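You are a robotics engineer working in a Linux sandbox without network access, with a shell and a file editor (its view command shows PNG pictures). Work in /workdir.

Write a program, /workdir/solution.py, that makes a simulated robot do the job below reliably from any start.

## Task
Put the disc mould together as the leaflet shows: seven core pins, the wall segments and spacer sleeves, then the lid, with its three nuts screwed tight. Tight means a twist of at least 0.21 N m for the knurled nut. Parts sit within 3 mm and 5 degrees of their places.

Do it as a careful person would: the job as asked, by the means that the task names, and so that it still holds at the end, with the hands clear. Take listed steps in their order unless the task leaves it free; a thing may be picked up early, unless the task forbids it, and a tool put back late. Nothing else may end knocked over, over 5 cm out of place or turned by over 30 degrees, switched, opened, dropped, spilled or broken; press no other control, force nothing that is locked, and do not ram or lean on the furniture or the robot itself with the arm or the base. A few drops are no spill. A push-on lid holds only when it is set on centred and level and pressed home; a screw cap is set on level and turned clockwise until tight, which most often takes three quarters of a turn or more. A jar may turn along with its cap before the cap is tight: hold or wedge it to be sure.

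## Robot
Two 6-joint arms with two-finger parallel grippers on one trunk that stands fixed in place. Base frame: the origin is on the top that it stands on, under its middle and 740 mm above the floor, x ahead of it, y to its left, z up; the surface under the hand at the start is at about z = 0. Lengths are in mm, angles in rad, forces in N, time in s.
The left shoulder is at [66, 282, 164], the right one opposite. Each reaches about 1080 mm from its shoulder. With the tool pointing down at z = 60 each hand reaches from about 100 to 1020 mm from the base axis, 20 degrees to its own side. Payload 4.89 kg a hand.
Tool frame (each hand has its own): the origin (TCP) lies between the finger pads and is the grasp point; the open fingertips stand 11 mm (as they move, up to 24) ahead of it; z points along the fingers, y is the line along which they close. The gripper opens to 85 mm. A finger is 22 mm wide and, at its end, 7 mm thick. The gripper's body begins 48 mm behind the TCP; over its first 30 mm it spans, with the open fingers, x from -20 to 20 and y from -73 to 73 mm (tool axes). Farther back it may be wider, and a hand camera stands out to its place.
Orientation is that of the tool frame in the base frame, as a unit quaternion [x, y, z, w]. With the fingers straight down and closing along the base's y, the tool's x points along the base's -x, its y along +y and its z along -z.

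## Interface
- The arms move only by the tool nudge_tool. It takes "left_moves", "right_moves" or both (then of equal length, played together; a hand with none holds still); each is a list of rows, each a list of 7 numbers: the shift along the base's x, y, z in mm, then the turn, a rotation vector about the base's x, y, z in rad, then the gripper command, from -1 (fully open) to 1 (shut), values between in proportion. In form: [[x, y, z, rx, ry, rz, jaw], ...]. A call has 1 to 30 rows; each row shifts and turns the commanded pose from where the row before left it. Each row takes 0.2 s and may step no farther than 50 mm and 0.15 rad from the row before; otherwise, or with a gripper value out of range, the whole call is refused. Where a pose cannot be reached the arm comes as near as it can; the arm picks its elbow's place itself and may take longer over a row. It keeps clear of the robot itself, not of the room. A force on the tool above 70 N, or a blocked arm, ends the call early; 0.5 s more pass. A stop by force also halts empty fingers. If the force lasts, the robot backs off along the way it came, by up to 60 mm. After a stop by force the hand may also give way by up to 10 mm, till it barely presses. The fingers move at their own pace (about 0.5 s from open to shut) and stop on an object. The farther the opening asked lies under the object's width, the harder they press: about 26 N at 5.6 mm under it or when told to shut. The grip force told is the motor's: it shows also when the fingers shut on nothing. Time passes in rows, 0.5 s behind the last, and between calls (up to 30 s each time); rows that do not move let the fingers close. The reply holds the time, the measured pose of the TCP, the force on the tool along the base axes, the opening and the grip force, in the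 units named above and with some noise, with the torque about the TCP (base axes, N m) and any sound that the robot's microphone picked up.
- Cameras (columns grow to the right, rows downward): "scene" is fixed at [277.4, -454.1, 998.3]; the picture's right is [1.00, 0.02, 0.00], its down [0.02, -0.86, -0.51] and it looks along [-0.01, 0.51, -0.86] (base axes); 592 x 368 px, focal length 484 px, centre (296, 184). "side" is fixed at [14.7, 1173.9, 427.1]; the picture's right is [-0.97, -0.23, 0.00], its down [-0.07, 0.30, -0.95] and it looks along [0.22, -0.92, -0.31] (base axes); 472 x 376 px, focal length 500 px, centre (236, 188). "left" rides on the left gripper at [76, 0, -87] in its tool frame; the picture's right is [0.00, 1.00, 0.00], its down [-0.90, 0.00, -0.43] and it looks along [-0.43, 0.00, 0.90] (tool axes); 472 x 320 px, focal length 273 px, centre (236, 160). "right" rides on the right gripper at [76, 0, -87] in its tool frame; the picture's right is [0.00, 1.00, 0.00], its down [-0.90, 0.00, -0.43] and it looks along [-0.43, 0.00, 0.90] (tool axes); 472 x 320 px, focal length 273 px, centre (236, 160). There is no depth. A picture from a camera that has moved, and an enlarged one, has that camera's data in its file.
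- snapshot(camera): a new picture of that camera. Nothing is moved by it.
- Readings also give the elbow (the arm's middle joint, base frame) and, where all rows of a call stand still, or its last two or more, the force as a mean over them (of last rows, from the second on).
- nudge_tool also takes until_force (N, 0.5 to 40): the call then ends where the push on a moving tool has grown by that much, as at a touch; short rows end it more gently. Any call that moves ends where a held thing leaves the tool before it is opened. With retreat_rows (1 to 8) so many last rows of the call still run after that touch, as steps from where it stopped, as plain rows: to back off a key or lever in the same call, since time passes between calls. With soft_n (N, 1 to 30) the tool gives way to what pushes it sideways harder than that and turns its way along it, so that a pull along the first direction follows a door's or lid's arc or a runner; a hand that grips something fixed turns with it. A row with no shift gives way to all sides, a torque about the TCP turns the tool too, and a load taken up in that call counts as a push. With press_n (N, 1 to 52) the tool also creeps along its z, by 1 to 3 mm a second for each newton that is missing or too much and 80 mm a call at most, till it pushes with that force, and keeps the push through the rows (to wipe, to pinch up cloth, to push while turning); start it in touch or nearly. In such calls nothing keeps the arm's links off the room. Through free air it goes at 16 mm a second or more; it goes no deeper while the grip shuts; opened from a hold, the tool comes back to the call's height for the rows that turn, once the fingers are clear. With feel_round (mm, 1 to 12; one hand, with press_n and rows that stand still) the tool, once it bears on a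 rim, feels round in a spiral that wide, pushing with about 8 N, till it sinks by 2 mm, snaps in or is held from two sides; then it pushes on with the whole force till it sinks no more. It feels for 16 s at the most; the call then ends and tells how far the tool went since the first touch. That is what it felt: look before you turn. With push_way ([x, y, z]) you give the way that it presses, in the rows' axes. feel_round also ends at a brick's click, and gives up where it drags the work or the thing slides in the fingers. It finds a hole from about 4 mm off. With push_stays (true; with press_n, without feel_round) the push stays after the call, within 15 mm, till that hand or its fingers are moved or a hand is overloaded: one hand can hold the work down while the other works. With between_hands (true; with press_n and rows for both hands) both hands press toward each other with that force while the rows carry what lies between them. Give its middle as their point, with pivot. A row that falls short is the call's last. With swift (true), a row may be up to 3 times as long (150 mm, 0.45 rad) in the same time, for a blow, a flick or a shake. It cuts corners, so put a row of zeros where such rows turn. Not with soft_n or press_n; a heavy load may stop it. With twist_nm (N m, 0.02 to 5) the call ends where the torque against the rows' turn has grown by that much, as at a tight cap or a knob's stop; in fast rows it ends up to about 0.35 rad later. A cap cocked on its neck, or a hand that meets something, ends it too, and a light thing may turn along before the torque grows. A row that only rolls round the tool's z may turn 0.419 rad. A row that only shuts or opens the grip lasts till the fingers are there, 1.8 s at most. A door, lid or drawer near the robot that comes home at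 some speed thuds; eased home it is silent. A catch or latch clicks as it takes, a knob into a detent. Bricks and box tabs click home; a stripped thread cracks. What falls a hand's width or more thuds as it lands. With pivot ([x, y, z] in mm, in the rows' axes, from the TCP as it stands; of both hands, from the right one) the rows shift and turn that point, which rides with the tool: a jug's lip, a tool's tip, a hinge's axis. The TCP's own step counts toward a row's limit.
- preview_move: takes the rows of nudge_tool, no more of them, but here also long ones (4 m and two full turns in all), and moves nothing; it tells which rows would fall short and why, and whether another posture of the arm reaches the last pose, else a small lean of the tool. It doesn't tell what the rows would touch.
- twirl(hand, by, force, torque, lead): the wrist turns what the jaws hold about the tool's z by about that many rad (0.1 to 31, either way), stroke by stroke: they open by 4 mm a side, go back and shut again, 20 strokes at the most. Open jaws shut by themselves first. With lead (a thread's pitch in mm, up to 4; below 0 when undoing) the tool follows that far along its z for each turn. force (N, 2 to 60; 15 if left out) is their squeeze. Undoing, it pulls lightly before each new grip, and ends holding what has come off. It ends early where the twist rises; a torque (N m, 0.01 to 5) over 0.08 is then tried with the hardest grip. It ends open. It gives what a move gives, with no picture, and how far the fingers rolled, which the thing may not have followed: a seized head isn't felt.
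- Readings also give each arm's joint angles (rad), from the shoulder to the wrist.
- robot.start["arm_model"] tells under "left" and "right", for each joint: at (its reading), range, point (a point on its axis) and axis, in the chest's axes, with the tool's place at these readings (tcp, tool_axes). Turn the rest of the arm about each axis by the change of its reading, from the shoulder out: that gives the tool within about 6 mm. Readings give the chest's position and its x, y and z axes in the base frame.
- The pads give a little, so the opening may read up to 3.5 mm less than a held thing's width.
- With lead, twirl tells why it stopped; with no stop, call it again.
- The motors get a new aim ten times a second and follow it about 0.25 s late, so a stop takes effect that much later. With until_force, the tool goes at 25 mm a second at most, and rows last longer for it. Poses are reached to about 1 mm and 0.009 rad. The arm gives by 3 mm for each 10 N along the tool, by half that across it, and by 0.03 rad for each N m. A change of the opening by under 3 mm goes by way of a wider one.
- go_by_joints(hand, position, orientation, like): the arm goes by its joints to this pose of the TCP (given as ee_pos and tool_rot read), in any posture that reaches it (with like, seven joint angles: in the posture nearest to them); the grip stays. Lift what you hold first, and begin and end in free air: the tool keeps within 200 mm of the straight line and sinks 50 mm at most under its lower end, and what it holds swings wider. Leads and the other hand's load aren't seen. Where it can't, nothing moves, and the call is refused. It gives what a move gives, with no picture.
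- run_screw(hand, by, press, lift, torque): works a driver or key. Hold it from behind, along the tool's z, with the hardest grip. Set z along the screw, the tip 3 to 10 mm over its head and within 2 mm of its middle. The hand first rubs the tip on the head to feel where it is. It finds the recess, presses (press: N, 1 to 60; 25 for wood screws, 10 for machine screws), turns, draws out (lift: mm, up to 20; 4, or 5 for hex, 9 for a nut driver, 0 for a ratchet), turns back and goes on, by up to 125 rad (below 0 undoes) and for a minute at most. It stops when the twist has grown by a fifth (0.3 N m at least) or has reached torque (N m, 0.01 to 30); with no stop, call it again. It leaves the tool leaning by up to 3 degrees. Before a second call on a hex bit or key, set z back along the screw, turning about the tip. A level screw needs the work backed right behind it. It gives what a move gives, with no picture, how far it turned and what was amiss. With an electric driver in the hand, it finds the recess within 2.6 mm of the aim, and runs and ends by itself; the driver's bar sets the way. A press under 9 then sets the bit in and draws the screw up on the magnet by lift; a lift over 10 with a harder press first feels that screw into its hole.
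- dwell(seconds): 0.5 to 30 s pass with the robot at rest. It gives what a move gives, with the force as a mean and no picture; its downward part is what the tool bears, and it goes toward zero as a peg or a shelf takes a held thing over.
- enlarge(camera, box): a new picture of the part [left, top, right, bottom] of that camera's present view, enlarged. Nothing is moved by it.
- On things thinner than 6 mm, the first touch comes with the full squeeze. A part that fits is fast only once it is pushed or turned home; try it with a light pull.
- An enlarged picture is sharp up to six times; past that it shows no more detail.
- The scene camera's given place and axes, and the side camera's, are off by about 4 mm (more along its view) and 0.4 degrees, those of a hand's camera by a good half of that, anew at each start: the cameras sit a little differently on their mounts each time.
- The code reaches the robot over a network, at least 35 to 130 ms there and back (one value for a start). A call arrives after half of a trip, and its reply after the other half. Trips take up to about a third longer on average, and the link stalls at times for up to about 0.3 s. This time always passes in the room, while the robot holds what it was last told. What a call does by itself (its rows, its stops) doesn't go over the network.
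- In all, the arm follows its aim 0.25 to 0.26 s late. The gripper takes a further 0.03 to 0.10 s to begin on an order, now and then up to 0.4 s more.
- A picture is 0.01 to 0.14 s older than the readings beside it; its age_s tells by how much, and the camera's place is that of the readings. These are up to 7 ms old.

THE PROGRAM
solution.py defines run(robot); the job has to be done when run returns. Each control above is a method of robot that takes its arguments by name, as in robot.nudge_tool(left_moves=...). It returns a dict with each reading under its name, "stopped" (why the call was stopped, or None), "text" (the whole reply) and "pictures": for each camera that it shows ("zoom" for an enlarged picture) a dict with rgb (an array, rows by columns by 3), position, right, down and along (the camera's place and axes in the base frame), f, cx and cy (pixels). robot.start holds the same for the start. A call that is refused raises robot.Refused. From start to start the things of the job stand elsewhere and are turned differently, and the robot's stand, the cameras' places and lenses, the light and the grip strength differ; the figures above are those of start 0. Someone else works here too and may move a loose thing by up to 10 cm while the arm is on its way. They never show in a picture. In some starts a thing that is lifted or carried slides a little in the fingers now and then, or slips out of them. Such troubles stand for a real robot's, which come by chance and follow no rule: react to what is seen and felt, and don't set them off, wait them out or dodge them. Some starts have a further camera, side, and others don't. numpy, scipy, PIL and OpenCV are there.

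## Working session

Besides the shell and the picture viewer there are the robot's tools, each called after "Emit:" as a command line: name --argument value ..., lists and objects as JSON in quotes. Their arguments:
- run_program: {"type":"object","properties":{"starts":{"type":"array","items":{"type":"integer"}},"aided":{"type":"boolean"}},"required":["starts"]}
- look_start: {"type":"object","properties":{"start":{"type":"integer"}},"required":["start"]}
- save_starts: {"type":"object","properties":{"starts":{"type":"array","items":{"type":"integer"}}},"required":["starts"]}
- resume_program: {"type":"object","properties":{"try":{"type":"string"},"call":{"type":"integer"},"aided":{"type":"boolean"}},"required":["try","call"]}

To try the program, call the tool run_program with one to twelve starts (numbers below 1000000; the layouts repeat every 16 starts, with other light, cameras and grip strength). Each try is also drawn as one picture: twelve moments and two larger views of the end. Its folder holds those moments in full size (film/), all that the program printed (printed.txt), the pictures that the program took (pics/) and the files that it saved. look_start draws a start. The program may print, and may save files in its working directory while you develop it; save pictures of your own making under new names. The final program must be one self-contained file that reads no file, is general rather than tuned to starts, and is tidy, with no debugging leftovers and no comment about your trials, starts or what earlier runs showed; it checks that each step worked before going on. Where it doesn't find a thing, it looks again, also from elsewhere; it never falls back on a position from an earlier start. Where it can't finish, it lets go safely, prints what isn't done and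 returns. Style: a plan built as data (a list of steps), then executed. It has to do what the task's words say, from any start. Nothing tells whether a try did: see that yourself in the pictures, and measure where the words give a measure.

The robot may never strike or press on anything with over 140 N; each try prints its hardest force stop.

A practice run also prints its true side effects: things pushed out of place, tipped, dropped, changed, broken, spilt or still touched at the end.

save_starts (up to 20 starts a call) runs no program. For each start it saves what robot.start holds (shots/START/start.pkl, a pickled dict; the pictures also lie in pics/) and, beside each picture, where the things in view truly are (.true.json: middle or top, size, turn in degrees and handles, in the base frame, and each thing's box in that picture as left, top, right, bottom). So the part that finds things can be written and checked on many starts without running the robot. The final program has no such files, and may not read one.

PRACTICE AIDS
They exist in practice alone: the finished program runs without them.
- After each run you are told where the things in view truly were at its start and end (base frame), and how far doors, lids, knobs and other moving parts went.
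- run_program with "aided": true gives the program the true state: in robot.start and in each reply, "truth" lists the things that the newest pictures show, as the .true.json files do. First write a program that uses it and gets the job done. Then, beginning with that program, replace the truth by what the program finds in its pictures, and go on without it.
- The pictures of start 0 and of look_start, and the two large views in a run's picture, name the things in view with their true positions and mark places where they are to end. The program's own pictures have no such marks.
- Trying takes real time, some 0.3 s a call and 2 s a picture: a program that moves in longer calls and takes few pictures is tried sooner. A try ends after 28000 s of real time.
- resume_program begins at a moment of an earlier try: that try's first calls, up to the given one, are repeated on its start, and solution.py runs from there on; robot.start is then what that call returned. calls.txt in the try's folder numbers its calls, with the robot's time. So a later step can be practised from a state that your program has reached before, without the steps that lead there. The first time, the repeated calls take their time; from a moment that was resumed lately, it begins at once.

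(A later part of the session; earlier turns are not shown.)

Emit:
run_program --starts '[32,33,34,35,37,39,41,42,43,44,46,47]' --aided true

```text
start 32: the program ran to its end; ended at 820 s after 364 calls; force stops 0; side effects: none; picture: runs/020_start32/film.png
truly, at the start (base frame, mm): core pin middle [255.0, 14.0, 32.0], turned 90.0 degrees; core pin middle [255.0, -24.0, 32.0], turned 90.0 degrees; core pin middle [255.0, -62.0, 32.0], turned 90.0 degrees; core pin middle [255.0, -100.0, 32.0], turned 90.0 degrees; core pin middle [255.0, -138.0, 32.0], turned 90.0 degrees; core pin middle [255.0, -176.0, 32.0], turned 90.0 degrees; core pin middle [255.0, -214.0, 32.0], turned 90.0 degrees; wall segment middle [380.0, -49.0, 18.0], turned 139.0 degrees; spacer sleeve middle [193.0, -12.0, 18.0], turned 31.0 degrees; wall segment middle [108.0, -125.0, 18.0], turned 63.0 degrees; spacer sleeve middle [401.0, -186.0, 18.0], turned -110.0 degrees; wall segment middle [555.0, -137.0, 18.0], turned 136.0 degrees; spacer sleeve middle [519.0, 103.0, 18.0], turned -46.0 degrees; mould lid middle [409.0, 453.0, 19.0], turned 92.0 degrees; knurled nut middle [233.0, 99.0, 8.0], turned 102.0 degrees; knurled nut middle [214.0, 301.0, 8.0], turned -180.0 degrees
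truly, at the end (base frame, mm): core pin middle [413.0, 181.0, 31.0], turned 142.0 degrees; core pin middle [380.0, 200.0, 31.0], turned 120.0 degrees; core pin middle [413.0, 219.0, 31.0], turned 136.0 degrees; core pin middle [380.0, 238.0, 31.0], turned 150.0 degrees; core pin middle [347.0, 219.0, 31.0], turned 135.0 degrees; core pin middle [347.0, 181.0, 31.0], turned 150.0 degrees; core pin middle [380.0, 162.0, 31.0], turned 150.0 degrees; wall segment middle [437.0, 146.0, 41.0], turned -93.0 degrees; spacer sleeve middle [193.0, -12.0, 18.0], turned 31.0 degrees; wall segment middle [108.0, -125.0, 18.0], turned 63.0 degrees; spacer sleeve middle [401.0, -186.0, 18.0], turned -110.0 degrees; wall segment middle [555.0, -137.0, 18.0], turned 136.0 degrees; spacer sleeve middle [519.0, 103.0, 18.0], turned -46.0 degrees; mould lid middle [409.0, 453.0, 19.0], turned 92.0 degrees; knurled nut middle [233.0, 99.0, 8.0], turned 102.0 degrees; knurled nut middle [214.0, 301.0, 8.0], turned -180.0 degrees
fit pin 1: a pin was dropped on purpose
fit segment 1: a segment was dropped on purpose
fit segment 1: a segment slipped out of the left hand
fit segment 1: a segment slipped out of the left hand
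fit segment 1: a segment slipped out of the left hand
fit segment 1: a segment slipped out of the left hand
Not done: fit segment 1, fit segment 2, fit segment 3, fit sleeve 1, fit sleeve 2, fit sleeve 3, fit lid 1, put nut 1 on, tighten nut 1, put nut 2 on, tighten nut 2, put nut 3 on, tighten nut 3

start 33: the program ran to its end; ended at 2956 s after 1083 calls; force stops 0; side effects: none; picture: runs/020_start33/film.png
truly, at the start (base frame, mm): core pin middle [205.0, -236.0, 32.0], turned 90.0 degrees; core pin middle [205.0, -274.0, 32.0], turned 90.0 degrees; core pin middle [205.0, -312.0, 32.0], turned 90.0 degrees; core pin middle [205.0, -388.0, 32.0], turned 90.0 degrees; core pin middle [205.0, -464.0, 32.0], turned 90.0 degrees; wall segment middle [-10.0, -184.0, 18.0], turned -60.0 degrees; spacer sleeve middle [263.0, -220.0, 18.0], turned -7.0 degrees; wall segment middle [371.0, -349.0, 18.0], turned 138.0 degrees; spacer sleeve middle [289.0, -523.0, 18.0], turned -176.0 degrees; wall segment middle [557.0, -386.0, 18.0], turned -42.0 degrees; spacer sleeve middle [265.0, -277.0, 18.0], turned -128.0 degrees; mould lid middle [380.0, 172.0, 19.0], turned 87.0 degrees; knurled nut middle [111.0, -65.0, 8.0], turned -23.0 degrees; knurled nut middle [72.0, 141.0, 8.0], turned 75.0 degrees; knurled nut middle [180.0, 161.0, 8.0], turned 39.0 degrees; leaflet middle [622.0, -26.0, 133.0], turned -91.0 degrees
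truly, at the end (base frame, mm): core pin middle [363.0, -69.0, 31.0], turned -27.0 degrees; core pin middle [330.0, -50.0, 31.0], turned 104.0 degrees; core pin middle [363.0, -31.0, 31.0], turned 105.0 degrees; core pin middle [297.0, -31.0, 31.0], turned 135.0 degrees; wall segment middle [297.0, 5.0, 32.0], turned 30.0 degrees; spacer sleeve middle [311.0, -162.0, 23.0], turned 55.0 degrees; wall segment middle [394.0, -50.0, 32.0], turned -90.0 degrees; spacer sleeve middle [273.0, 48.0, 32.0], turned -36.0 degrees; wall segment middle [299.0, -105.0, 32.0], turned 150.0 degrees; spacer sleeve middle [443.0, -49.0, 32.0], turned -68.0 degrees; mould lid middle [498.0, -500.0, 19.0], turned 0.0 degrees; knurled nut middle [400.0, -299.0, 8.0], turned -171.0 degrees; knurled nut middle [72.0, 141.0, 8.0], turned 75.0 degrees; knurled nut middle [180.0, 161.0, 8.0], turned 39.0 degrees
fit pin 1: a pin was dropped on purpose
fit segment 1: a segment was dropped on purpose
fit sleeve 1: a sleeve was dropped on purpose
fit sleeve 2: a sleeve was not between the fingers
fit sleeve 3: a sleeve was dropped on purpose
fit sleeve 3: found no way to take a sleeve
fit sleeve 3: found no way to take a sleeve
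fit sleeve 3: found no way to take a sleeve
fit sleeve 3: found no way to take a sleeve
Not done: fit sleeve 3, fit lid 1, put nut 1 on, tighten nut 1, put nut 2 on, tighten nut 2, put nut 3 on, tighten nut 3

start 34: the program ran to its end; ended at 1540 s after 556 calls; force stops 0; side effects: none; picture: runs/020_start34/film.png
truly, at the start (base frame, mm): core pin middle [255.0, -86.0, 32.0], turned 90.0 degrees; core pin middle [255.0, -124.0, 32.0], turned 90.0 degrees; core pin middle [255.0, -162.0, 32.0], turned 90.0 degrees; core pin middle [255.0, -200.0, 32.0], turned 90.0 degrees; core pin middle [255.0, -238.0, 32.0], turned 90.0 degrees; core pin middle [255.0, -276.0, 32.0], turned 90.0 degrees; core pin middle [255.0, -314.0, 32.0], turned 90.0 degrees; wall segment middle [121.0, -109.0, 18.0], turned 56.0 degrees; spacer sleeve middle [237.0, -403.0, 18.0], turned 46.0 degrees; wall segment middle [382.0, -390.0, 18.0], turned -11.0 degrees; spacer sleeve middle [644.0, -287.0, 18.0], turned 143.0 degrees; wall segment middle [366.0, -205.0, 18.0], turned -60.0 degrees; spacer sleeve middle [310.0, -55.0, 18.0], turned 33.0 degrees; mould lid middle [460.0, 481.0, 19.0], turned 51.0 degrees; knurled nut middle [195.0, 39.0, 8.0], turned -68.0 degrees; knurled nut middle [385.0, 291.0, 8.0], turned -72.0 degrees
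truly, at the end (base frame, mm): core pin middle [380.0, 100.0, 31.0], turned 90.0 degrees; core pin middle [413.0, 119.0, 31.0], turned 90.0 degrees; core pin middle [380.0, 138.0, 31.0], turned 104.0 degrees; core pin middle [347.0, 119.0, 31.0], turned 104.0 degrees; core pin middle [347.0, 81.0, 31.0], turned 55.0 degrees; core pin middle [380.0, 62.0, 31.0], turned 104.0 degrees; core pin middle [403.0, 99.0, 32.0], turned -153.0 degrees; wall segment middle [121.0, -109.0, 18.0], turned 56.0 degrees; spacer sleeve middle [237.0, -403.0, 18.0], turned 46.0 degrees; wall segment middle [382.0, -390.0, 18.0], turned -11.0 degrees; spacer sleeve middle [644.0, -287.0, 18.0], turned 143.0 degrees; wall segment middle [366.0, -205.0, 18.0], turned -60.0 degrees; spacer sleeve middle [560.0, -380.0, 18.0], turned -27.0 degrees; mould lid middle [460.0, 481.0, 19.0], turned 51.0 degrees; knurled nut middle [460.0, -120.0, 8.0], turned -91.0 degrees; knurled nut middle [540.0, -280.0, 8.0], turned -133.0 degrees
fit pin 5: a pin was dropped on purpose
fit pin 7: a pin was dropped on purpose
fit pin 7: found no way to take a pin
fit pin 7: found no way to take a pin
fit pin 7: found no way to take a pin
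fit pin 7: found no way to take a pin
Not done: fit pin 7, fit segment 1, fit segment 2, fit segment 3, fit sleeve 1, fit sleeve 2, fit sleeve 3, fit lid 1, put nut 1 on, tighten nut 1, put nut 2 on, tighten nut 2, put nut 3 on, tighten nut 3

start 35: the program ran to its end; ended at 2031 s after 713 calls; force stops 0; side effects: none; picture: runs/020_start35/film.png
truly, at the start (base frame, mm): core pin middle [205.0, -186.0, 32.0], turned 90.0 degrees; core pin middle [205.0, -224.0, 32.0], turned 90.0 degrees; core pin middle [205.0, -262.0, 32.0], turned 90.0 degrees; core pin middle [205.0, -300.0, 32.0], turned 90.0 degrees; core pin middle [205.0, -338.0, 32.0], turned 90.0 degrees; core pin middle [205.0, -376.0, 32.0], turned 90.0 degrees; core pin middle [205.0, -414.0, 32.0], turned 90.0 degrees; wall segment middle [24.0, -205.0, 18.0], turned -92.0 degrees; spacer sleeve middle [283.0, -152.0, 18.0], turned -87.0 degrees; wall segment middle [526.0, -498.0, 18.0], turned -48.0 degrees; spacer sleeve middle [285.0, -283.0, 18.0], turned -48.0 degrees; wall segment middle [410.0, -304.0, 18.0], turned 17.0 degrees; spacer sleeve middle [169.0, -318.0, 18.0], turned 103.0 degrees; mould lid middle [265.0, 384.0, 19.0], turned 90.0 degrees; knurled nut middle [156.0, 131.0, 8.0], turned -8.0 degrees; knurled nut middle [302.0, 178.0, 8.0], turned 39.0 degrees
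truly, at the end (base frame, mm): core pin middle [330.0, -38.0, 31.0], turned 107.0 degrees; core pin middle [330.0, 0.0, 31.0], turned 90.0 degrees; core pin middle [363.0, 19.0, 31.0], turned -180.0 degrees; core pin middle [330.0, 38.0, 31.0], turned 102.0 degrees; core pin middle [297.0, 19.0, 31.0], turned 105.0 degrees; core pin middle [297.0, -19.0, 31.0], turned 135.0 degrees; core pin middle [363.0, -19.0, 31.0], turned 105.0 degrees; wall segment middle [299.0, 56.0, 32.0], turned 29.0 degrees; spacer sleeve middle [274.0, -97.0, 32.0], turned -7.0 degrees; wall segment middle [298.0, -55.0, 32.0], turned 150.0 degrees; spacer sleeve middle [443.0, 1.0, 32.0], turned -33.0 degrees; wall segment middle [394.0, 1.0, 32.0], turned -90.0 degrees; spacer sleeve middle [274.0, 98.0, 32.0], turned -135.0 degrees; mould lid middle [321.0, -16.0, 69.0], turned 150.0 degrees; knurled nut middle [273.0, 98.0, 64.0], turned -40.0 degrees; knurled nut middle [443.0, 0.0, 64.0], turned -22.0 degrees
fit pin 1: a pin was dropped on purpose
fit segment 1: a segment was dropped on purpose
fit segment 3: a segment slipped out of the right hand
fit sleeve 1: a sleeve was dropped on purpose
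fit sleeve 3: a sleeve slipped out of the left hand
fit lid 1: a lid was dropped on purpose
nut 1 is down and holds a twist of 0.33 N m
put nut 2 on: a nut was dropped on purpose
nut 2 is down and holds a twist of 0.33 N m
nut 3 is down and holds a twist of 0.33 N m
The mould is together and its nuts are tight.

start 37: the program ran to its end; ended at 2186 s after 834 calls; force stops 0; side effects: none; picture: runs/020_start37/film.png
truly, at the start (base frame, mm): core pin middle [255.0, -186.0, 32.0], turned 90.0 degrees; core pin middle [255.0, -224.0, 32.0], turned 90.0 degrees; core pin middle [255.0, -262.0, 32.0], turned 90.0 degrees; core pin middle [255.0, -338.0, 32.0], turned 90.0 degrees; core pin middle [255.0, -376.0, 32.0], turned 90.0 degrees; core pin middle [255.0, -414.0, 32.0], turned 90.0 degrees; wall segment middle [363.0, -346.0, 18.0], turned -83.0 degrees; spacer sleeve middle [181.0, -374.0, 18.0], turned -30.0 degrees; wall segment middle [105.0, -175.0, 18.0], turned 63.0 degrees; spacer sleeve middle [452.0, -407.0, 18.0], turned 77.0 degrees; wall segment middle [373.0, -181.0, 18.0], turned 147.0 degrees; spacer sleeve middle [487.0, -145.0, 18.0], turned -124.0 degrees; mould lid middle [301.0, 398.0, 19.0], turned 33.0 degrees; knurled nut middle [156.0, 208.0, 8.0], turned -70.0 degrees; knurled nut middle [336.0, 205.0, 8.0], turned 139.0 degrees; knurled nut middle [185.0, 21.0, 8.0], turned -108.0 degrees
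truly, at the end (base frame, mm): core pin middle [380.0, 0.0, 31.0], turned 90.0 degrees; core pin middle [413.0, 19.0, 31.0], turned 120.0 degrees; core pin middle [380.0, 38.0, 31.0], turned 105.0 degrees; core pin middle [347.0, 19.0, 31.0], turned 101.0 degrees; core pin middle [347.0, -19.0, 31.0], turned -149.0 degrees; core pin middle [380.0, -38.0, 31.0], turned 106.0 degrees; core pin middle [413.0, -19.0, 31.0], turned 116.0 degrees; wall segment middle [348.0, -56.0, 32.0], turned 151.0 degrees; spacer sleeve middle [316.0, 4.0, 35.0], turned 177.0 degrees; wall segment middle [347.0, 56.0, 32.0], turned 30.0 degrees; spacer sleeve middle [324.0, 98.0, 32.0], turned -164.0 degrees; wall segment middle [444.0, 2.0, 32.0], turned -89.0 degrees; spacer sleeve middle [493.0, 0.0, 32.0], turned -80.0 degrees; mould lid middle [301.0, 398.0, 19.0], turned 33.0 degrees; knurled nut middle [156.0, 208.0, 8.0], turned -70.0 degrees; knurled nut middle [439.0, 220.0, 8.0], turned -163.0 degrees
fit pin 2: a pin was dropped on purpose
fit pin 7: a pin was dropped on purpose
fit segment 3: a segment was dropped on purpose
fit sleeve 2: a sleeve was dropped on purpose
fit sleeve 3: found no way to take a sleeve
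fit sleeve 3: found no way to take a sleeve
fit sleeve 3: found no way to take a sleeve
fit sleeve 3: found no way to take a sleeve
fit sleeve 3: found no way to take a sleeve
Not done: fit sleeve 3, fit lid 1, put nut 1 on, tighten nut 1, put nut 2 on, tighten nut 2, put nut 3 on, tighten nut 3

start 39: the program ran to its end; ended at 1772 s after 649 calls; force stops 0; side effects: none; picture: runs/020_start39/film.png
truly, at the start (base frame, mm): core pin middle [255.0, -86.0, 32.0], turned 90.0 degrees; core pin middle [255.0, -124.0, 32.0], turned 90.0 degrees; core pin middle [255.0, -162.0, 32.0], turned 90.0 degrees; core pin middle [255.0, -200.0, 32.0], turned 90.0 degrees; core pin middle [255.0, -238.0, 32.0], turned 90.0 degrees; core pin middle [255.0, -276.0, 32.0], turned 90.0 degrees; core pin middle [255.0, -314.0, 32.0], turned 90.0 degrees; wall segment middle [371.0, -377.0, 18.0], turned -37.0 degrees; spacer sleeve middle [320.0, -152.0, 18.0], turned -81.0 degrees; wall segment middle [403.0, -182.0, 18.0], turned -90.0 degrees; spacer sleeve middle [579.0, -188.0, 18.0], turned -35.0 degrees; wall segment middle [486.0, -155.0, 18.0], turned -87.0 degrees; mould lid middle [441.0, 469.0, 19.0], turned 164.0 degrees; knurled nut middle [107.0, 183.0, 8.0], turned -125.0 degrees; knurled nut middle [250.0, 208.0, 8.0], turned 153.0 degrees; knurled nut middle [191.0, 314.0, 8.0], turned 87.0 degrees
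truly, at the end (base frame, mm): core pin middle [380.0, 100.0, 31.0], turned 90.0 degrees; core pin middle [413.0, 119.0, 31.0], turned 90.0 degrees; core pin middle [380.0, 138.0, 31.0], turned 105.0 degrees; core pin middle [347.0, 119.0, 31.0], turned 101.0 degrees; core pin middle [347.0, 81.0, 31.0], turned 90.0 degrees; core pin middle [380.0, 62.0, 31.0], turned 105.0 degrees; core pin middle [413.0, 81.0, 31.0], turned -150.0 degrees; wall segment middle [374.0, -73.0, 27.0], turned 112.0 degrees; spacer sleeve middle [320.0, -152.0, 18.0], turned -81.0 degrees; wall segment middle [444.0, 99.0, 32.0], turned -90.0 degrees; spacer sleeve middle [579.0, -188.0, 18.0], turned -35.0 degrees; wall segment middle [348.0, 156.0, 32.0], turned 30.0 degrees; mould lid middle [441.0, 469.0, 19.0], turned 164.0 degrees; knurled nut middle [250.0, 208.0, 8.0], turned 153.0 degrees; knurled nut middle [191.0, 314.0, 8.0], turned 87.0 degrees
fit pin 4: a pin was dropped on purpose
fit segment 3: a segment was dropped on purpose
fit segment 3: did not find a loose segment
Not done: fit segment 3, fit sleeve 1, fit sleeve 2, fit sleeve 3, fit lid 1, put nut 1 on, tighten nut 1, put nut 2 on, tighten nut 2, put nut 3 on, tighten nut 3

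start 41: the program ran to its end; ended at 2089 s after 734 calls; force stops 0; side effects: none; picture: runs/020_start41/film.png
truly, at the start (base frame, mm): core pin middle [255.0, -386.0, 32.0], turned 90.0 degrees; core pin middle [255.0, -424.0, 32.0], turned 90.0 degrees; core pin middle [255.0, -462.0, 32.0], turned 90.0 degrees; core pin middle [255.0, -500.0, 32.0], turned 90.0 degrees; core pin middle [255.0, -538.0, 32.0], turned 90.0 degrees; core pin middle [255.0, -576.0, 32.0], turned 90.0 degrees; core pin middle [255.0, -614.0, 32.0], turned 90.0 degrees; wall segment middle [214.0, -147.0, 18.0], turned -105.0 degrees; spacer sleeve middle [47.0, -587.0, 18.0], turned 34.0 degrees; wall segment middle [392.0, -456.0, 18.0], turned 87.0 degrees; spacer sleeve middle [468.0, -646.0, 18.0], turned -126.0 degrees; wall segment middle [637.0, -490.0, 18.0], turned 11.0 degrees; spacer sleeve middle [469.0, -536.0, 18.0], turned -139.0 degrees; mould lid middle [409.0, 118.0, 19.0], turned -105.0 degrees; knurled nut middle [184.0, -393.0, 8.0], turned -117.0 degrees; knurled nut middle [214.0, 154.0, 8.0], turned -25.0 degrees
truly, at the end (base frame, mm): core pin middle [380.0, -200.0, 31.0], turned 105.0 degrees; core pin middle [413.0, -181.0, 31.0], turned 101.0 degrees; core pin middle [380.0, -162.0, 31.0], turned -55.0 degrees; core pin middle [347.0, -181.0, 31.0], turned -135.0 degrees; core pin middle [347.0, -219.0, 31.0], turned -150.0 degrees; core pin middle [380.0, -238.0, 31.0], turned -84.0 degrees; core pin middle [413.0, -219.0, 31.0], turned 149.0 degrees; wall segment middle [444.0, -200.0, 32.0], turned -90.0 degrees; wall segment middle [348.0, -144.0, 32.0], turned 30.0 degrees; spacer sleeve middle [323.0,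 -298.0, 32.0], turned 82.0 degrees; wall segment middle [348.0, -255.0, 32.0], turned 149.0 degrees; spacer sleeve middle [493.0, -199.0, 32.0], turned 82.0 degrees; mould lid middle [399.0, -200.0, 69.0], turned -90.0 degrees; knurled nut middle [324.0, -298.0, 64.0], turned -48.0 degrees; knurled nut middle [324.0, -102.0, 64.0], turned -78.0 degrees; knurled nut middle [493.0, -200.0, 64.0], turned -119.0 degrees
fit pin 6: a pin slipped out of the right hand
fit pin 7: a pin slipped out of the right hand
fit pin 7: a pin was dropped on purpose
fit pin 7: a pin was dropped on purpose
fit segment 1: a segment was dropped on purpose
fit sleeve 1: a sleeve slipped out of the right hand
fit sleeve 1: a sleeve slipped out of the right hand
fit sleeve 3: a sleeve slipped out of the right hand
fit sleeve 3: a sleeve was dropped on purpose
fit lid 1: a lid was dropped on purpose
nut 1 is down and holds a twist of 0.33 N m
nut 2 is down and holds a twist of 0.33 N m
put nut 3 on: a nut was dropped on purpose
nut 3 is down and holds a twist of 0.33 N m
The mould is together and its nuts are tight.

start 42: the program ran to its end; ended at 1840 s after 715 calls; force stops 0; side effects: none; picture: runs/020_start42/film.png
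truly, at the start (base frame, mm): core pin middle [255.0, -186.0, 32.0], turned 90.0 degrees; core pin middle [255.0, -224.0, 32.0], turned 90.0 degrees; core pin middle [255.0, -262.0, 32.0], turned 90.0 degrees; core pin middle [255.0, -300.0, 32.0], turned 90.0 degrees; core pin middle [255.0, -338.0, 32.0], turned 90.0 degrees; core pin middle [255.0, -376.0, 32.0], turned 90.0 degrees; core pin middle [255.0, -414.0, 32.0], turned 90.0 degrees; wall segment middle [361.0, -470.0, 18.0], turned -26.0 degrees; spacer sleeve middle [185.0, -339.0, 18.0], turned -116.0 degrees; wall segment middle [464.0, -210.0, 18.0], turned -72.0 degrees; spacer sleeve middle [195.0, -413.0, 18.0], turned 16.0 degrees; wall segment middle [550.0, -478.0, 18.0], turned 153.0 degrees; spacer sleeve middle [371.0, -261.0, 18.0], turned 93.0 degrees; mould lid middle [382.0, 332.0, 19.0], turned 16.0 degrees; knurled nut middle [113.0, 113.0, 8.0], turned -51.0 degrees; knurled nut middle [65.0, 200.0, 8.0], turned -56.0 degrees
truly, at the end (base frame, mm): core pin middle [347.0, -19.0, 31.0], turned 105.0 degrees; core pin middle [380.0, 0.0, 31.0], turned 90.0 degrees; core pin middle [413.0, 19.0, 31.0], turned 101.0 degrees; core pin middle [380.0, 38.0, 31.0], turned 104.0 degrees; core pin middle [413.0, -19.0, 31.0], turned -123.0 degrees; core pin middle [347.0, 19.0, 31.0], turned 135.0 degrees; core pin middle [380.0, -38.0, 31.0], turned 123.0 degrees; wall segment middle [471.0, -336.0, 18.0], turned -30.0 degrees; spacer sleeve middle [185.0, -339.0, 18.0], turned -116.0 degrees; wall segment middle [494.0, 23.0, 42.0], turned -168.0 degrees; spacer sleeve middle [195.0, -413.0, 18.0], turned 16.0 degrees; wall segment middle [550.0, -478.0, 18.0], turned 153.0 degrees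; spacer sleeve middle [371.0, -261.0, 18.0], turned 93.0 degrees; mould lid middle [382.0, 332.0, 19.0], turned 16.0 degrees; knurled nut middle [113.0, 113.0, 8.0], turned -51.0 degrees
fit pin 1: a pin was dropped on purpose
fit pin 4: a pin slipped out of the right hand
fit pin 4: a pin slipped out of the left hand
fit segment 1: a segment was dropped on purpose
fit segment 1: a segment slipped out of the right hand
fit segment 1: the segment does not go in
fit segment 1: the segment does not go in
fit segment 1: the segment does not go in
Not done: fit segment 1, fit segment 2, fit segment 3, fit sleeve 1, fit sleeve 2, fit sleeve 3, fit lid 1, put nut 1 on, tighten nut 1, put nut 2 on, tighten nut 2, put nut 3 on, tighten nut 3

start 43: the program ran to its end; ended at 1519 s after 559 calls; force stops 0; side effects: none; picture: runs/020_start43/film.png
truly, at the start (base frame, mm): core pin middle [255.0, -286.0, 32.0], turned 90.0 degrees; core pin middle [255.0, -324.0, 32.0], turned 90.0 degrees; core pin middle [255.0, -362.0, 32.0], turned 90.0 degrees; core pin middle [255.0, -400.0, 32.0], turned 90.0 degrees; core pin middle [255.0, -438.0, 32.0], turned 90.0 degrees; core pin middle [255.0, -476.0, 32.0], turned 90.0 degrees; core pin middle [255.0, -514.0, 32.0], turned 90.0 degrees; wall segment middle [92.0, -174.0, 18.0], turned 97.0 degrees; spacer sleeve middle [407.0, -583.0, 18.0], turned -135.0 degrees; wall segment middle [406.0, -371.0, 18.0], turned -91.0 degrees; spacer sleeve middle [344.0, -443.0, 18.0], turned -117.0 degrees; wall segment middle [524.0, -372.0, 18.0], turned -83.0 degrees; spacer sleeve middle [349.0, -558.0, 18.0], turned -170.0 degrees; mould lid middle [325.0, 202.0, 19.0], turned 91.0 degrees; knurled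 nut middle [301.0, 47.0, 8.0], turned -98.0 degrees; knurled nut middle [119.0, 23.0, 8.0], turned -27.0 degrees
truly, at the end (base frame, mm): core pin middle [380.0, -100.0, 31.0], turned 75.0 degrees; core pin middle [413.0, -81.0, 31.0], turned -180.0 degrees; core pin middle [405.0, -95.0, 32.0], turned 26.0 degrees; core pin middle [380.0, -62.0, 31.0], turned 105.0 degrees; core pin middle [347.0, -81.0, 31.0], turned -45.0 degrees; core pin middle [347.0, -119.0, 31.0], turned 122.0 degrees; core pin middle [380.0, -138.0, 31.0], turned -150.0 degrees; wall segment middle [92.0, -174.0, 18.0], turned 97.0 degrees; spacer sleeve middle [407.0, -583.0, 18.0], turned -135.0 degrees; wall segment middle [406.0, -371.0, 18.0], turned -91.0 degrees; spacer sleeve middle [344.0, -443.0, 18.0], turned -117.0 degrees; wall segment middle [524.0, -372.0, 18.0], turned -83.0 degrees; spacer sleeve middle [349.0, -558.0, 18.0], turned -170.0 degrees; mould lid middle [302.0, 182.0, 19.0], turned 90.0 degrees; knurled nut middle [540.0, 361.0, 8.0], turned -37.0 degrees; knurled nut middle [119.0, 23.0, 8.0], turned -27.0 degrees
fit pin 3: a pin was dropped on purpose
fit pin 7: a pin was dropped on purpose
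fit pin 7: a lid slipped out of the left hand
fit pin 7: found no way to take a pin
fit pin 7: found no way to take a pin
fit pin 7: a lid is not where it was seen
Not done: fit pin 7, fit segment 1, fit segment 2, fit segment 3, fit sleeve 1, fit sleeve 2, fit sleeve 3, fit lid 1, put nut 1 on, tighten nut 1, put nut 2 on, tighten nut 2, put nut 3 on, tighten nut 3

start 44: the program ran to its end; ended at 1814 s after 633 calls; force stops 0; side effects: none; picture: runs/020_start44/film.png
truly, at the start (base frame, mm): core pin middle [255.0, -36.0, 32.0], turned 90.0 degrees; core pin middle [255.0, -74.0, 32.0], turned 90.0 degrees; core pin middle [255.0, -112.0, 32.0], turned 90.0 degrees; core pin middle [255.0, -150.0, 32.0], turned 90.0 degrees; core pin middle [255.0, -188.0, 32.0], turned 90.0 degrees; core pin middle [255.0, -226.0, 32.0], turned 90.0 degrees; core pin middle [255.0, -264.0, 32.0], turned 90.0 degrees; wall segment middle [290.0, 11.0, 18.0], turned -2.0 degrees; spacer sleeve middle [570.0, -138.0, 18.0], turned 77.0 degrees; wall segment middle [347.0, -131.0, 18.0], turned -90.0 degrees; spacer sleeve middle [456.0, -53.0, 18.0], turned -54.0 degrees; wall segment middle [385.0, -411.0, 18.0], turned 60.0 degrees; spacer sleeve middle [516.0, -258.0, 18.0], turned 26.0 degrees; mould lid middle [450.0, 533.0, 19.0], turned -20.0 degrees; knurled nut middle [236.0, 270.0, 8.0], turned -47.0 degrees; knurled nut middle [183.0, 176.0, 8.0], turned 160.0 degrees
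truly, at the end (base frame, mm): core pin middle [380.0, 150.0, 31.0], turned 90.0 degrees; core pin middle [413.0, 169.0, 31.0], turned 90.0 degrees; core pin middle [380.0, 188.0, 31.0], turned 55.0 degrees; core pin middle [347.0, 169.0, 31.0], turned 105.0 degrees; core pin middle [347.0, 131.0, 31.0], turned 89.0 degrees; core pin middle [380.0, 112.0, 31.0], turned 104.0 degrees; core pin middle [413.0, 131.0, 31.0], turned 140.0 degrees; wall segment middle [444.0, 150.0, 32.0], turned -90.0 degrees; spacer sleeve middle [324.0, 249.0, 32.0], turned -173.0 degrees; wall segment middle [348.0, 206.0, 32.0], turned 29.0 degrees; spacer sleeve middle [492.0, 150.0, 32.0], turned -24.0 degrees; wall segment middle [347.0, 95.0, 32.0], turned 149.0 degrees; spacer sleeve middle [324.0, 53.0, 32.0], turned 68.0 degrees; mould lid middle [398.0, 151.0, 69.0], turned -90.0 degrees; knurled nut middle [324.0, 52.0, 64.0], turned -106.0 degrees; knurled nut middle [493.0, 150.0, 64.0], turned 142.0 degrees
fit pin 3: a pin was dropped on purpose
fit pin 7: a pin was dropped on purpose
fit segment 1: a segment was dropped on purpose
fit sleeve 1: a sleeve was dropped on purpose
fit lid 1: a lid was dropped on purpose
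put nut 1 on: a nut was dropped on purpose
nut 1 is down and holds a twist of 0.33 N m
nut 2 is down and holds a twist of 0.26 N m
nut 3 is down and holds a twist of 0.33 N m
The mould is together and its nuts are tight.

start 46: the program ran to its end; ended at 2056 s after 877 calls; force stops 0; side effects: none; picture: runs/020_start46/film.png
truly, at the start (base frame, mm): core pin middle [255.0, -36.0, 32.0], turned 90.0 degrees; core pin middle [255.0, -74.0, 32.0], turned 90.0 degrees; core pin middle [255.0, -112.0, 32.0], turned 90.0 degrees; core pin middle [255.0, -150.0, 32.0], turned 90.0 degrees; core pin middle [255.0, -188.0, 32.0], turned 90.0 degrees; core pin middle [255.0, -226.0, 32.0], turned 90.0 degrees; core pin middle [255.0, -264.0, 32.0], turned 90.0 degrees; wall segment middle [340.0, -82.0, 18.0], turned -89.0 degrees; spacer sleeve middle [69.0, 61.0, 18.0], turned 97.0 degrees; wall segment middle [523.0, -161.0, 18.0], turned -169.0 degrees; spacer sleeve middle [183.0, -191.0, 18.0], turned 83.0 degrees; wall segment middle [365.0, -377.0, 18.0], turned 150.0 degrees; spacer sleeve middle [627.0, -264.0, 18.0], turned 67.0 degrees; mould lid middle [396.0, 442.0, 19.0], turned -80.0 degrees; knurled nut middle [221.0, 505.0, 8.0], turned 29.0 degrees; knurled nut middle [129.0, 200.0, 8.0], turned -129.0 degrees
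truly, at the end (base frame, mm): core pin middle [380.0, 150.0, 31.0], turned 90.0 degrees; core pin middle [413.0, 169.0, 31.0], turned 90.0 degrees; core pin middle [381.0, 188.0, 31.0], turned 101.0 degrees; core pin middle [380.0, 113.0, 31.0], turned -34.0 degrees; core pin middle [413.0, 131.0, 31.0], turned -34.0 degrees; core pin middle [347.0, 169.0, 31.0], turned 130.0 degrees; core pin middle [347.0, 131.0, 31.0], turned 168.0 degrees; wall segment middle [444.0, 150.0, 32.0], turned -89.0 degrees; wall segment middle [375.0, 147.0, 52.0], turned -62.0 degrees; spacer sleeve middle [183.0, -191.0, 18.0], turned 83.0 degrees; wall segment middle [473.0, -160.0, 18.0], turned -147.0 degrees; spacer sleeve middle [627.0, -264.0, 18.0], turned 67.0 degrees; mould lid middle [396.0, 442.0, 19.0], turned -80.0 degrees; knurled nut middle [221.0, 505.0, 8.0], turned 29.0 degrees; knurled nut middle [129.0, 200.0, 8.0], turned -129.0 degrees; knurled nut middle [143.0, 316.0, 8.0], turned -10.0 degrees
fit pin 4: a pin was dropped on purpose
fit pin 4: a pin slipped out of the left hand
fit pin 4: a pin slipped out of the left hand
fit pin 5: a pin slipped out of the left hand
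fit pin 5: a pin slipped out of the left hand
fit pin 7: a pin was dropped on purpose
fit segment 2: a segment was dropped on purpose
fit segment 2: the segment does not go in
fit segment 2: the segment does not go in
fit segment 2: the segment does not go in
fit segment 2: the segment does not go in
Not done: fit segment 2, fit segment 3, fit sleeve 1, fit sleeve 2, fit sleeve 3, fit lid 1, put nut 1 on, tighten nut 1, put nut 2 on, tighten nut 2, put nut 3 on, tighten nut 3

start 47: the program ran to its end; ended at 1845 s after 700 calls; force stops 0; side effects: none; picture: runs/020_start47/film.png
truly, at the start (base frame, mm): core pin middle [255.0, -186.0, 32.0], turned 90.0 degrees; core pin middle [255.0, -224.0, 32.0], turned 90.0 degrees; core pin middle [255.0, -262.0, 32.0], turned 90.0 degrees; core pin middle [255.0, -300.0, 32.0], turned 90.0 degrees; core pin middle [255.0, -338.0, 32.0], turned 90.0 degrees; core pin middle [255.0, -376.0, 32.0], turned 90.0 degrees; core pin middle [255.0, -414.0, 32.0], turned 90.0 degrees; wall segment middle [392.0, -288.0, 18.0], turned -92.0 degrees; spacer sleeve middle [490.0, -283.0, 18.0], turned 106.0 degrees; wall segment middle [105.0, -123.0, 18.0], turned -69.0 degrees; spacer sleeve middle [177.0, -258.0, 18.0], turned 38.0 degrees; wall segment middle [568.0, -352.0, 18.0], turned 103.0 degrees; spacer sleeve middle [347.0, -437.0, 18.0], turned -54.0 degrees; mould lid middle [472.0, 403.0, 19.0], turned 177.0 degrees; knurled nut middle [439.0, 198.0, 8.0], turned 52.0 degrees; knurled nut middle [183.0, 128.0, 8.0], turned -151.0 degrees
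truly, at the end (base frame, mm): core pin middle [380.0, 0.0, 31.0], turned 78.0 degrees; core pin middle [413.0, 19.0, 31.0], turned 75.0 degrees; core pin middle [380.0, 38.0, 31.0], turned 105.0 degrees; core pin middle [347.0, 19.0, 31.0], turned -166.0 degrees; core pin middle [347.0, -19.0, 31.0], turned -150.0 degrees; core pin middle [380.0, -38.0, 31.0], turned 7.0 degrees; core pin middle [413.0, -19.0, 31.0], turned 105.0 degrees; wall segment middle [444.0, 0.0, 32.0], turned -90.0 degrees; spacer sleeve middle [490.0, -283.0, 18.0], turned 106.0 degrees; wall segment middle [408.0, -186.0, 26.0], turned -27.0 degrees; spacer sleeve middle [177.0, -258.0, 18.0], turned 38.0 degrees; wall segment middle [348.0, 56.0, 32.0], turned 31.0 degrees; spacer sleeve middle [347.0, -437.0, 18.0], turned -54.0 degrees; mould lid middle [472.0, 403.0, 19.0], turned 177.0 degrees; knurled nut middle [439.0, 198.0, 8.0], turned 52.0 degrees; knurled nut middle [183.0, 128.0, 8.0], turned -151.0 degrees
fit pin 6: a pin was dropped on purpose
fit segment 1: a segment was dropped on purpose
fit segment 3: did not find a loose segment
Not done: fit segment 3, fit sleeve 1, fit sleeve 2, fit sleeve 3, fit lid 1, put nut 1 on, tighten nut 1, put nut 2 on, tighten nut 2, put nut 3 on, tighten nut 3
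```

```bash
cd /workdir/runs; for s in 32 39 42 46 47; do echo "=== $s"; grep -E 'DROP|HUNT|LEADS|PRINT|picked|no pick|STOP|lower' 020_start$s/log.txt | awk '/DROP segment/{f=1} f' | head -24 | cut -c1-210; done
```

```text
=== 32
 574.6  275 DROP segment [ 77.66 -22.81 158.1 ] to go 27.54
 577.1  278 PRINT fit segment 1: a segment was dropped on purpose
 590.4  287 HUNT #51 segment 3 at [457.8 176.6  25. ] support 0.84 [472.01 173.03  39.45] tilt 6.01 truth [455.0, 173.0, 41.0] t6
 629.1  297 PRINT fit segment 1: a segment slipped out of the left hand
 630.0  299 STOP nudge_tool stopped in row 1 (left hand): the held thing left the tool; the commanded pose is now the measured one
 649.6  309 HUNT #55 segment 3 at [473.1 151.7  25. ] support 0.84 [469.01 156.57  38.49] tilt 6.2 truth [453.0, 161.0, 41.0] t5
 695.4  320 PRINT fit segment 1: a segment slipped out of the left hand
 696.3  322 STOP nudge_tool stopped in row 1 (left hand): the held thing left the tool; the commanded pose is now the measured one
 710.2  331 HUNT #59 segment 3 at [464.9 135.7  25. ] support 0.77 [450.51 139.13  42.14] tilt 7.28 truth [434.0, 142.0, 41.0] t8
 750.0  341 PRINT fit segment 1: a segment slipped out of the left hand
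 769.3  351 HUNT #63 segment 3 at [448.3 158.3  25. ] support 0.74 [453.25 142.8   42.19] tilt 6.54 truth [436.0, 145.0, 41.0] t7
 810.9  361 STOP nudge_tool stopped in row 5 (left hand): the held thing left the tool; the commanded pose is now the measured one
 810.9  361 PRINT fit segment 1: a segment slipped out of the left hand
 820.3  364 PRINT Not done: fit segment 1, fit segment 2, fit segment 3, fit sleeve 1, fit sleeve 2, fit sleeve 3, fit lid 1, put nut 1 on, tighten nut 1, put nut 2 on, tighten nut 2, put nut 3 on, tighten nut 
=== 39
 571.4  273 DROP segment [ -16.2  -115.78  134.6 ] to go 69.55
 573.8  276 PRINT fit segment 3: a segment was dropped on purpose
 587.4  285 HUNT #53 segment 3 at [363.3 -15.5  25. ] support 0.39 [509.97   9.88  64.76] tilt 32.14 truth [374.0, -73.0, 27.0] t90
 623.8  295 LEADS #56 segment 3 near [363.3 -15.5  18. ] [[397.0, -74.0, 18.0], [383.0, -106.0, 18.0], [-2.0, 186.0, 18.0]]
 646.9  305 HUNT #59 segment 3 at [396.82 -74.24  25.  ] support 0.35 [503.75 -16.66  83.61] tilt 13.23 truth [374.0, -73.0, 27.0] t90
 690.2  316 HUNT #62 segment 3 at [ -2.17 186.48  25.  ] support 0.3 [179.71 219.8   57.96] tilt 32.13 truth [348.0, 156.0, 32.0] t0
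 815.4  373 LEADS #78 segment 16 near [363.3 -15.5  18. ] [[391.0, -74.0, 18.0], [378.0, -111.0, 18.0], [-25.0, 228.0, 18.0]]
 838.9  383 HUNT #81 segment 3 at [424.17  22.15  25.  ] support 0.39 [413.74 -20.24  40.71] tilt 24.15 truth [444.0, 99.0, 32.0] t0
 883.2  393 HUNT #84 segment 3 at [379.5  100.28  25.  ] support 0.35 [508.15  72.83  40.11] tilt 29.4 truth [348.0, 156.0, 32.0] t0
 920.4  403 HUNT #87 segment 3 at [289.5  100.67  25.  ] support 0.37 [425.01  30.31  86.08] tilt 36.04 truth [348.0, 156.0, 32.0] t0
 958.3  413 HUNT #90 segment 3 at [ 255. -103.   25.] support 0.33 [309.41 -79.45  69.55] tilt 34.06 truth [374.0, -73.0, 27.0] t90
 997.5  423 HUNT #93 segment 3 at [469.5  99.9  25. ] support 0.43 [592.28  -0.8   15.28] tilt 33.73 truth [444.0, 99.0, 32.0] t0
1032.3  433 HUNT #96 segment 3 at [334.84 178.42  25.  ] support 0.35 [448.28 241.83  60.2 ] tilt 33.19 truth [348.0, 156.0, 32.0] t0
1070.5  443 HUNT #99 segment 3 at [424.84 178.03  25.  ] support 0.34 [559.22 135.08  17.08] tilt 18.96 truth [348.0, 156.0, 32.0] t0
1111.5  453 HUNT #102 segment 3 at [ 255. -198.   25.] support 0.34 [311.23 -93.47  54.12] tilt 34.3 truth [374.0, -73.0, 27.0] t90
1151.0  463 HUNT #105 segment 3 at [ 255. -293.   25.] support 0.28 [ 279.49 -175.94   57.25] tilt 35.77 truth [374.0, -73.0, 27.0] t90
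1186.6  473 HUNT #108 segment 3 at [380.   100.97  25.  ] support 0.31 [516.98 124.64  31.25] tilt 26.69 truth [348.0, 156.0, 32.0] t0
1225.0  483 LEADS #111 segment 3 near [380.   100.97  14.  ] [[348.0, -24.0, 18.0], [-3.0, 94.0, 18.0], [-15.0, 134.0, 18.0]]
1246.6  493 HUNT #114 segment 3 at [347.5  -24.12  25.  ] support 0.31 [ 343.1  -101.21   62.85] tilt 25.11 truth [374.0, -73.0, 27.0] t90
1285.7  499 HUNT #116 segment 2 at [-3.26 93.51 25.  ] support 0.35 [128.81 187.61 114.24] tilt 33.4 truth [348.0, 156.0, 32.0] t0
1409.4  557 LEADS #132 segment 16 near [380.   100.97  14.  ] [[391.0, -74.0, 18.0], [378.0, -111.0, 18.0], [-34.0, -480.0, 18.0]]
1439.0  568 HUNT #135 segment 3 at [390.82 -74.24  25.  ] support 0.35 [505.67 -20.95  87.64] tilt 13.85 truth [374.0, -73.0, 27.0] t90
1493.3  580 HUNT #138 segment 3 at [ -33.83 -479.52   25.  ] support 0.21 [  31.67 -582.     22.63] tilt 33.79 truth [374.0, -73.0, 27.0] t90
1535.3  586 HUNT #140 segment 2 at [469.5  99.9  25. ] support 0.52 [609.85 -22.09  28.81] tilt 28.03 truth [444.0, 99.0, 32.0] t0
=== 42
 903.1  382 DROP segment [ 81.99  15.17 135.4 ] to go 6.42
 905.6  385 PRINT fit segment 1: a segment was dropped on purpose
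 922.7  394 HUNT #72 segment 3 at [461.7  15.3  25. ] support 0.37 [428.72  81.21  91.57] tilt 11.05 truth [449.0, 7.0, 52.0] t90
 962.7  404 LEADS #75 segment 3 near [461.7  15.3  18. ] [[458.0, 107.0, 18.0], [482.0, 118.0, 18.0], [428.0, 110.0, 18.0]]
 985.0  414 HUNT #78 segment 3 at [458.18 107.24  25.  ] support 0.35 [387.07  86.12  38.51] tilt 31.52 truth [449.0, 7.0, 52.0] t90
1110.4  472 LEADS #94 segment 16 near [461.7  15.3  18. ] [[437.0, 107.0, 18.0], [460.0, 130.0, 18.0], [-31.0, 255.0, 18.0]]
1139.1  483 HUNT #97 segment 3 at [-30.83 255.48  25.  ] support 0.2 [-35.28 377.49  28.34] tilt 12.65 truth [449.0, 7.0, 52.0] t90
1180.7  493 HUNT #100 segment 3 at [379.71   0.13  25.  ] support 0.38 [408.75  66.65  73.96] tilt 28.36 truth [449.0, 7.0, 52.0] t90
1220.3  503 HUNT #103 segment 3 at [424.65 -77.85  25.  ] support 0.39 [446.95 -72.49  39.47] tilt 26.41 truth [449.0, 7.0, 52.0] t90
1258.8  513 HUNT #106 segment 3 at [334.76  78.1   25.  ] support 0.35 [359.02 102.61  38.22] tilt 3.69 truth [449.0, 7.0, 52.0] t90
1293.9  523 HUNT #109 segment 3 at [334.65 -77.78  25.  ] support 0.39 [364.75 -92.5   41.16] tilt 17.54 truth [449.0, 7.0, 52.0] t90
1334.4  533 HUNT #112 segment 3 at [289.71   0.19  25.  ] support 0.39 [293.73 -28.85  35.87] tilt 36.43 truth [449.0, 7.0, 52.0] t90
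1372.0  543 HUNT #115 segment 3 at [ 255. -205.   25.] support 0.41 [ 405.78 -151.34   85.09] tilt 32.07 truth [361.0, -470.0, 18.0] t0
1410.6  553 HUNT #118 segment 3 at [ 255. -300.   25.] support 0.32 [ 278.61 -162.25   59.32] tilt 27.14 truth [361.0, -470.0, 18.0] t0
1457.1  565 HUNT #121 segment 3 at [ 255. -395.   25.] support 0.33 [ 241.22 -531.98  106.85] tilt 34.9 truth [361.0, -470.0, 18.0] t0
1492.2  575 PRINT fit segment 1: a segment slipped out of the right hand
1493.2  577 STOP nudge_tool stopped in row 2 (right hand): the held thing left the tool; the commanded pose is now the measured one
1511.8  586 HUNT #125 segment 3 at [ 349.4 -447.5   25. ] support 0.91 [ 361.7  -465.69   17.02] tilt 1.24 truth [354.0, -482.0, 18.0] t0
1541.6  596 picked segment right lean 0.17 cost 1.39 w 15.0
1554.6  601 STOP nudge_tool stopped in row 2 (right hand): it sank and bears again, or is held from two sides; the commanded pose is now the measured one
1554.6  601 lower False off [-4.88 -3.22 48.29 -6.64  5.34  0.45]
1580.2  610 lower False off [ 6.2  -0.97 33.17  0.15  0.05  2.45]
1605.7  619 lower False off [ 9.1  -2.8  27.25  0.58 -0.04  1.01]
1607.1  620 PRINT fit segment 1: the segment does not go in
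=== 46
1157.0  515 DROP segment [ 49.24   1.96 135.  ] to go 106.04
1159.3  518 PRINT fit segment 2: a segment was dropped on purpose
1175.2  527 HUNT #89 segment 3 at [429.  152.2  25. ] support 0.42 [566.42 156.55  17.4 ] tilt 25.95 truth [444.0, 149.0, 32.0] t0
1217.8  537 LEADS #92 segment 3 near [429.  152.2  18. ] [[14.0, 109.0, 18.0], [-0.0, 67.0, 18.0], [-27.0, 48.0, 18.0]]
1236.1  546 HUNT #95 segment 3 at [ 13.68 109.05  25.  ] support 0.37 [176.88 152.78  63.28] tilt 32.7 truth [412.0, 147.0, 76.0] t43
1288.2  556 HUNT #98 segment 3 at [-27.5   48.12  25.  ] support 0.33 [151.99 125.03  55.38] tilt 27.3 truth [412.0, 147.0, 76.0] t43
1410.8  614 LEADS #114 segment 16 near [429.  152.2  18. ] [[284.0, -93.0, 18.0], [302.0, -138.0, 18.0], [268.0, -101.0, 18.0]]
1439.3  625 HUNT #117 segment 3 at [284.39 -93.21  25.  ] support 0.38 [414.27 -18.59  82.21] tilt 36.31 truth [412.0, 147.0, 76.0] t43
1471.9  635 HUNT #120 segment 3 at [424.83 228.14  25.  ] support 0.41 [555.18 351.69  25.35] tilt 23.5 truth [444.0, 149.0, 32.0] t0
1509.0  645 HUNT #123 segment 3 at [424.68  72.26  25.  ] support 0.43 [569.21 154.84  16.2 ] tilt 32.32 truth [444.0, 149.0, 32.0] t0
1550.0  655 HUNT #126 segment 3 at [334.83 228.23  25.  ] support 0.38 [341.6  241.46  52.7 ] tilt 23.5 truth [412.0, 147.0, 76.0] t43
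1591.2  665 HUNT #129 segment 3 at [334.68  72.34  25.  ] support 0.35 [306.11 197.2   48.32] tilt 33.56 truth [412.0, 147.0, 76.0] t43
1621.9  675 HUNT #132 segment 3 at [289.76 150.33  25.  ] support 0.41 [290.27 160.96  32.25] tilt 33.3 truth [412.0, 147.0, 76.0] t43
1655.2  685 HUNT #135 segment 3 at [ 255. -150.   25.] support 0.35 [350.08 -14.5   28.54] tilt 11.25 truth [365.0, -377.0, 18.0] t0
1693.7  695 HUNT #138 segment 3 at [ 255. -245.   25.] support 0.3 [ 289.4  -384.74  101.38] tilt 30.69 truth [365.0, -377.0, 18.0] t0
1730.7  705 picked segment right lean 0.11 cost 1.44 w 15.0
1749.0  714 STOP nudge_tool stopped in row 2 (right hand): it sank and bears again, or is held from two sides; the commanded pose is now the measured one
1749.0  714 lower False off [ 3.87  2.47 10.48  1.4   1.15 -0.69]
1765.0  723 STOP nudge_tool stopped in row 2 (right hand): it sank and bears again, or is held from two sides; the commanded pose is now the measured one
1765.0  723 lower False off [ 5.32  2.05  8.49 -0.76  0.95 -2.41]
1782.0  732 STOP nudge_tool stopped in row 2 (right hand): it sank and bears again, or is held from two sides; the commanded pose is now the measured one
1782.0  732 lower False off [ 3.6   4.64 12.33 -3.71  4.76 -3.11]
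1783.4  733 PRINT fit segment 2: the segment does not go in
1817.3  750 picked segment right lean 0.12 cost 1.41 w 15.0
=== 47
 565.4  273 DROP segment [  3.59 -70.37 159.  ] to go 95.84
 567.7  276 PRINT fit segment 1: a segment was dropped on purpose
 585.0  285 HUNT #51 segment 3 at [384.2 -70.2  25. ] support 0.39 [475.85  16.07  52.21] tilt 28.21 truth [408.0, -186.0, 26.0] t90
 621.3  295 LEADS #54 segment 3 near [384.2 -70.2  18. ] [[416.0, -165.0, 18.0], [420.0, -208.0, 18.0], [7.0, -246.0, 18.0]]
 642.4  305 HUNT #57 segment 3 at [ 416.5  -165.12   25.  ] support 0.48 [477.25 -39.83  48.03] tilt 36.65 truth [408.0, -186.0, 26.0] t90
 691.1  315 HUNT #60 segment 3 at [   6.83 -246.48   25.  ] support 0.41 [ 161.13 -276.32   49.02] tilt 34.63 truth [392.0, -288.0, 18.0] t0
 819.9  373 LEADS #76 segment 16 near [384.2 -70.2  18. ] [[409.0, -167.0, 18.0], [421.0, -206.0, 18.0], [-33.0, 254.0, 18.0]]
 848.6  384 HUNT #79 segment 3 at [-32.81 254.26  25.  ] support 0.2 [-28.8  362.55  32.94] tilt 1.48 truth [408.0, -186.0, 26.0] t90
 891.9  394 HUNT #82 segment 3 at [380.61   0.17  25.  ] support 0.42 [465.73 -33.32  35.66] tilt 35.08 truth [408.0, -186.0, 26.0] t90
 927.2  404 HUNT #85 segment 3 at [470.61   0.36  25.  ] support 0.38 [480.13   2.31  38.49] tilt 13.5 truth [408.0, -186.0, 26.0] t90
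 963.0  414 HUNT #88 segment 3 at [290.61  -0.02  25.  ] support 0.37 [381.93   3.95  84.11] tilt 31.96 truth [408.0, -186.0, 26.0] t90
1000.4  424 HUNT #91 segment 3 at [425.45  78.21  25.  ] support 0.4 [476.15 -29.64  38.14] tilt 7.96 truth [408.0, -186.0, 26.0] t90
1037.7  434 HUNT #94 segment 3 at [335.45  78.02  25.  ] support 0.39 [327.01  82.63  39.43] tilt 25.71 truth [408.0, -186.0, 26.0] t90
1071.0  444 HUNT #97 segment 3 at [ 258. -205.   25.] support 0.39 [ 399.49 -109.43   49.36] tilt 36.36 truth [408.0, -186.0, 26.0] t90
1107.9  454 HUNT #100 segment 3 at [ 258. -300.   25.] support 0.32 [ 273.5  -149.48   57.75] tilt 33.57 truth [392.0, -288.0, 18.0] t0
1150.1  465 HUNT #103 segment 3 at [ 258. -395.   25.] support 0.34 [ 250.25 -528.84  113.71] tilt 33.11 truth [392.0, -288.0, 18.0] t0
1189.0  476 picked segment right lean 0.57 cost 1.37 w 15.0
1200.6  483 lower True off [-0.34 -0.03  0.25 -0.05  0.07  0.06]
1220.2  496 picked segment right lean 0.75 cost 1.37 w 15.0
1233.7  503 lower True off [ 0.08 -0.29  1.15  0.05  0.18  0.16]
1253.3  515 HUNT #112 segment 3 at [380.61   0.17  25.  ] support 0.36 [336.68 -77.82  28.95] tilt 28.42 truth [444.0, 0.0, 32.0] t0
1290.0  525 LEADS #115 segment 3 near [380.61   0.17  14.  ] [[418.0, -167.0, 18.0], [397.0, -189.0, 18.0], [431.0, -199.0, 18.0]]
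1311.7  535 HUNT #118 segment 3 at [ 417.76 -167.18   25.  ] support 0.4 [ 403.35 -118.87   49.5 ] tilt 20.93 truth [408.0, -186.0, 26.0] t90
1432.1  592 LEADS #134 segment 16 near [380.61   0.17  14.  ] [[409.0, -167.0, 18.0], [425.0, -205.0, 18.0], [-34.0, 195.0, 18.0]]
```

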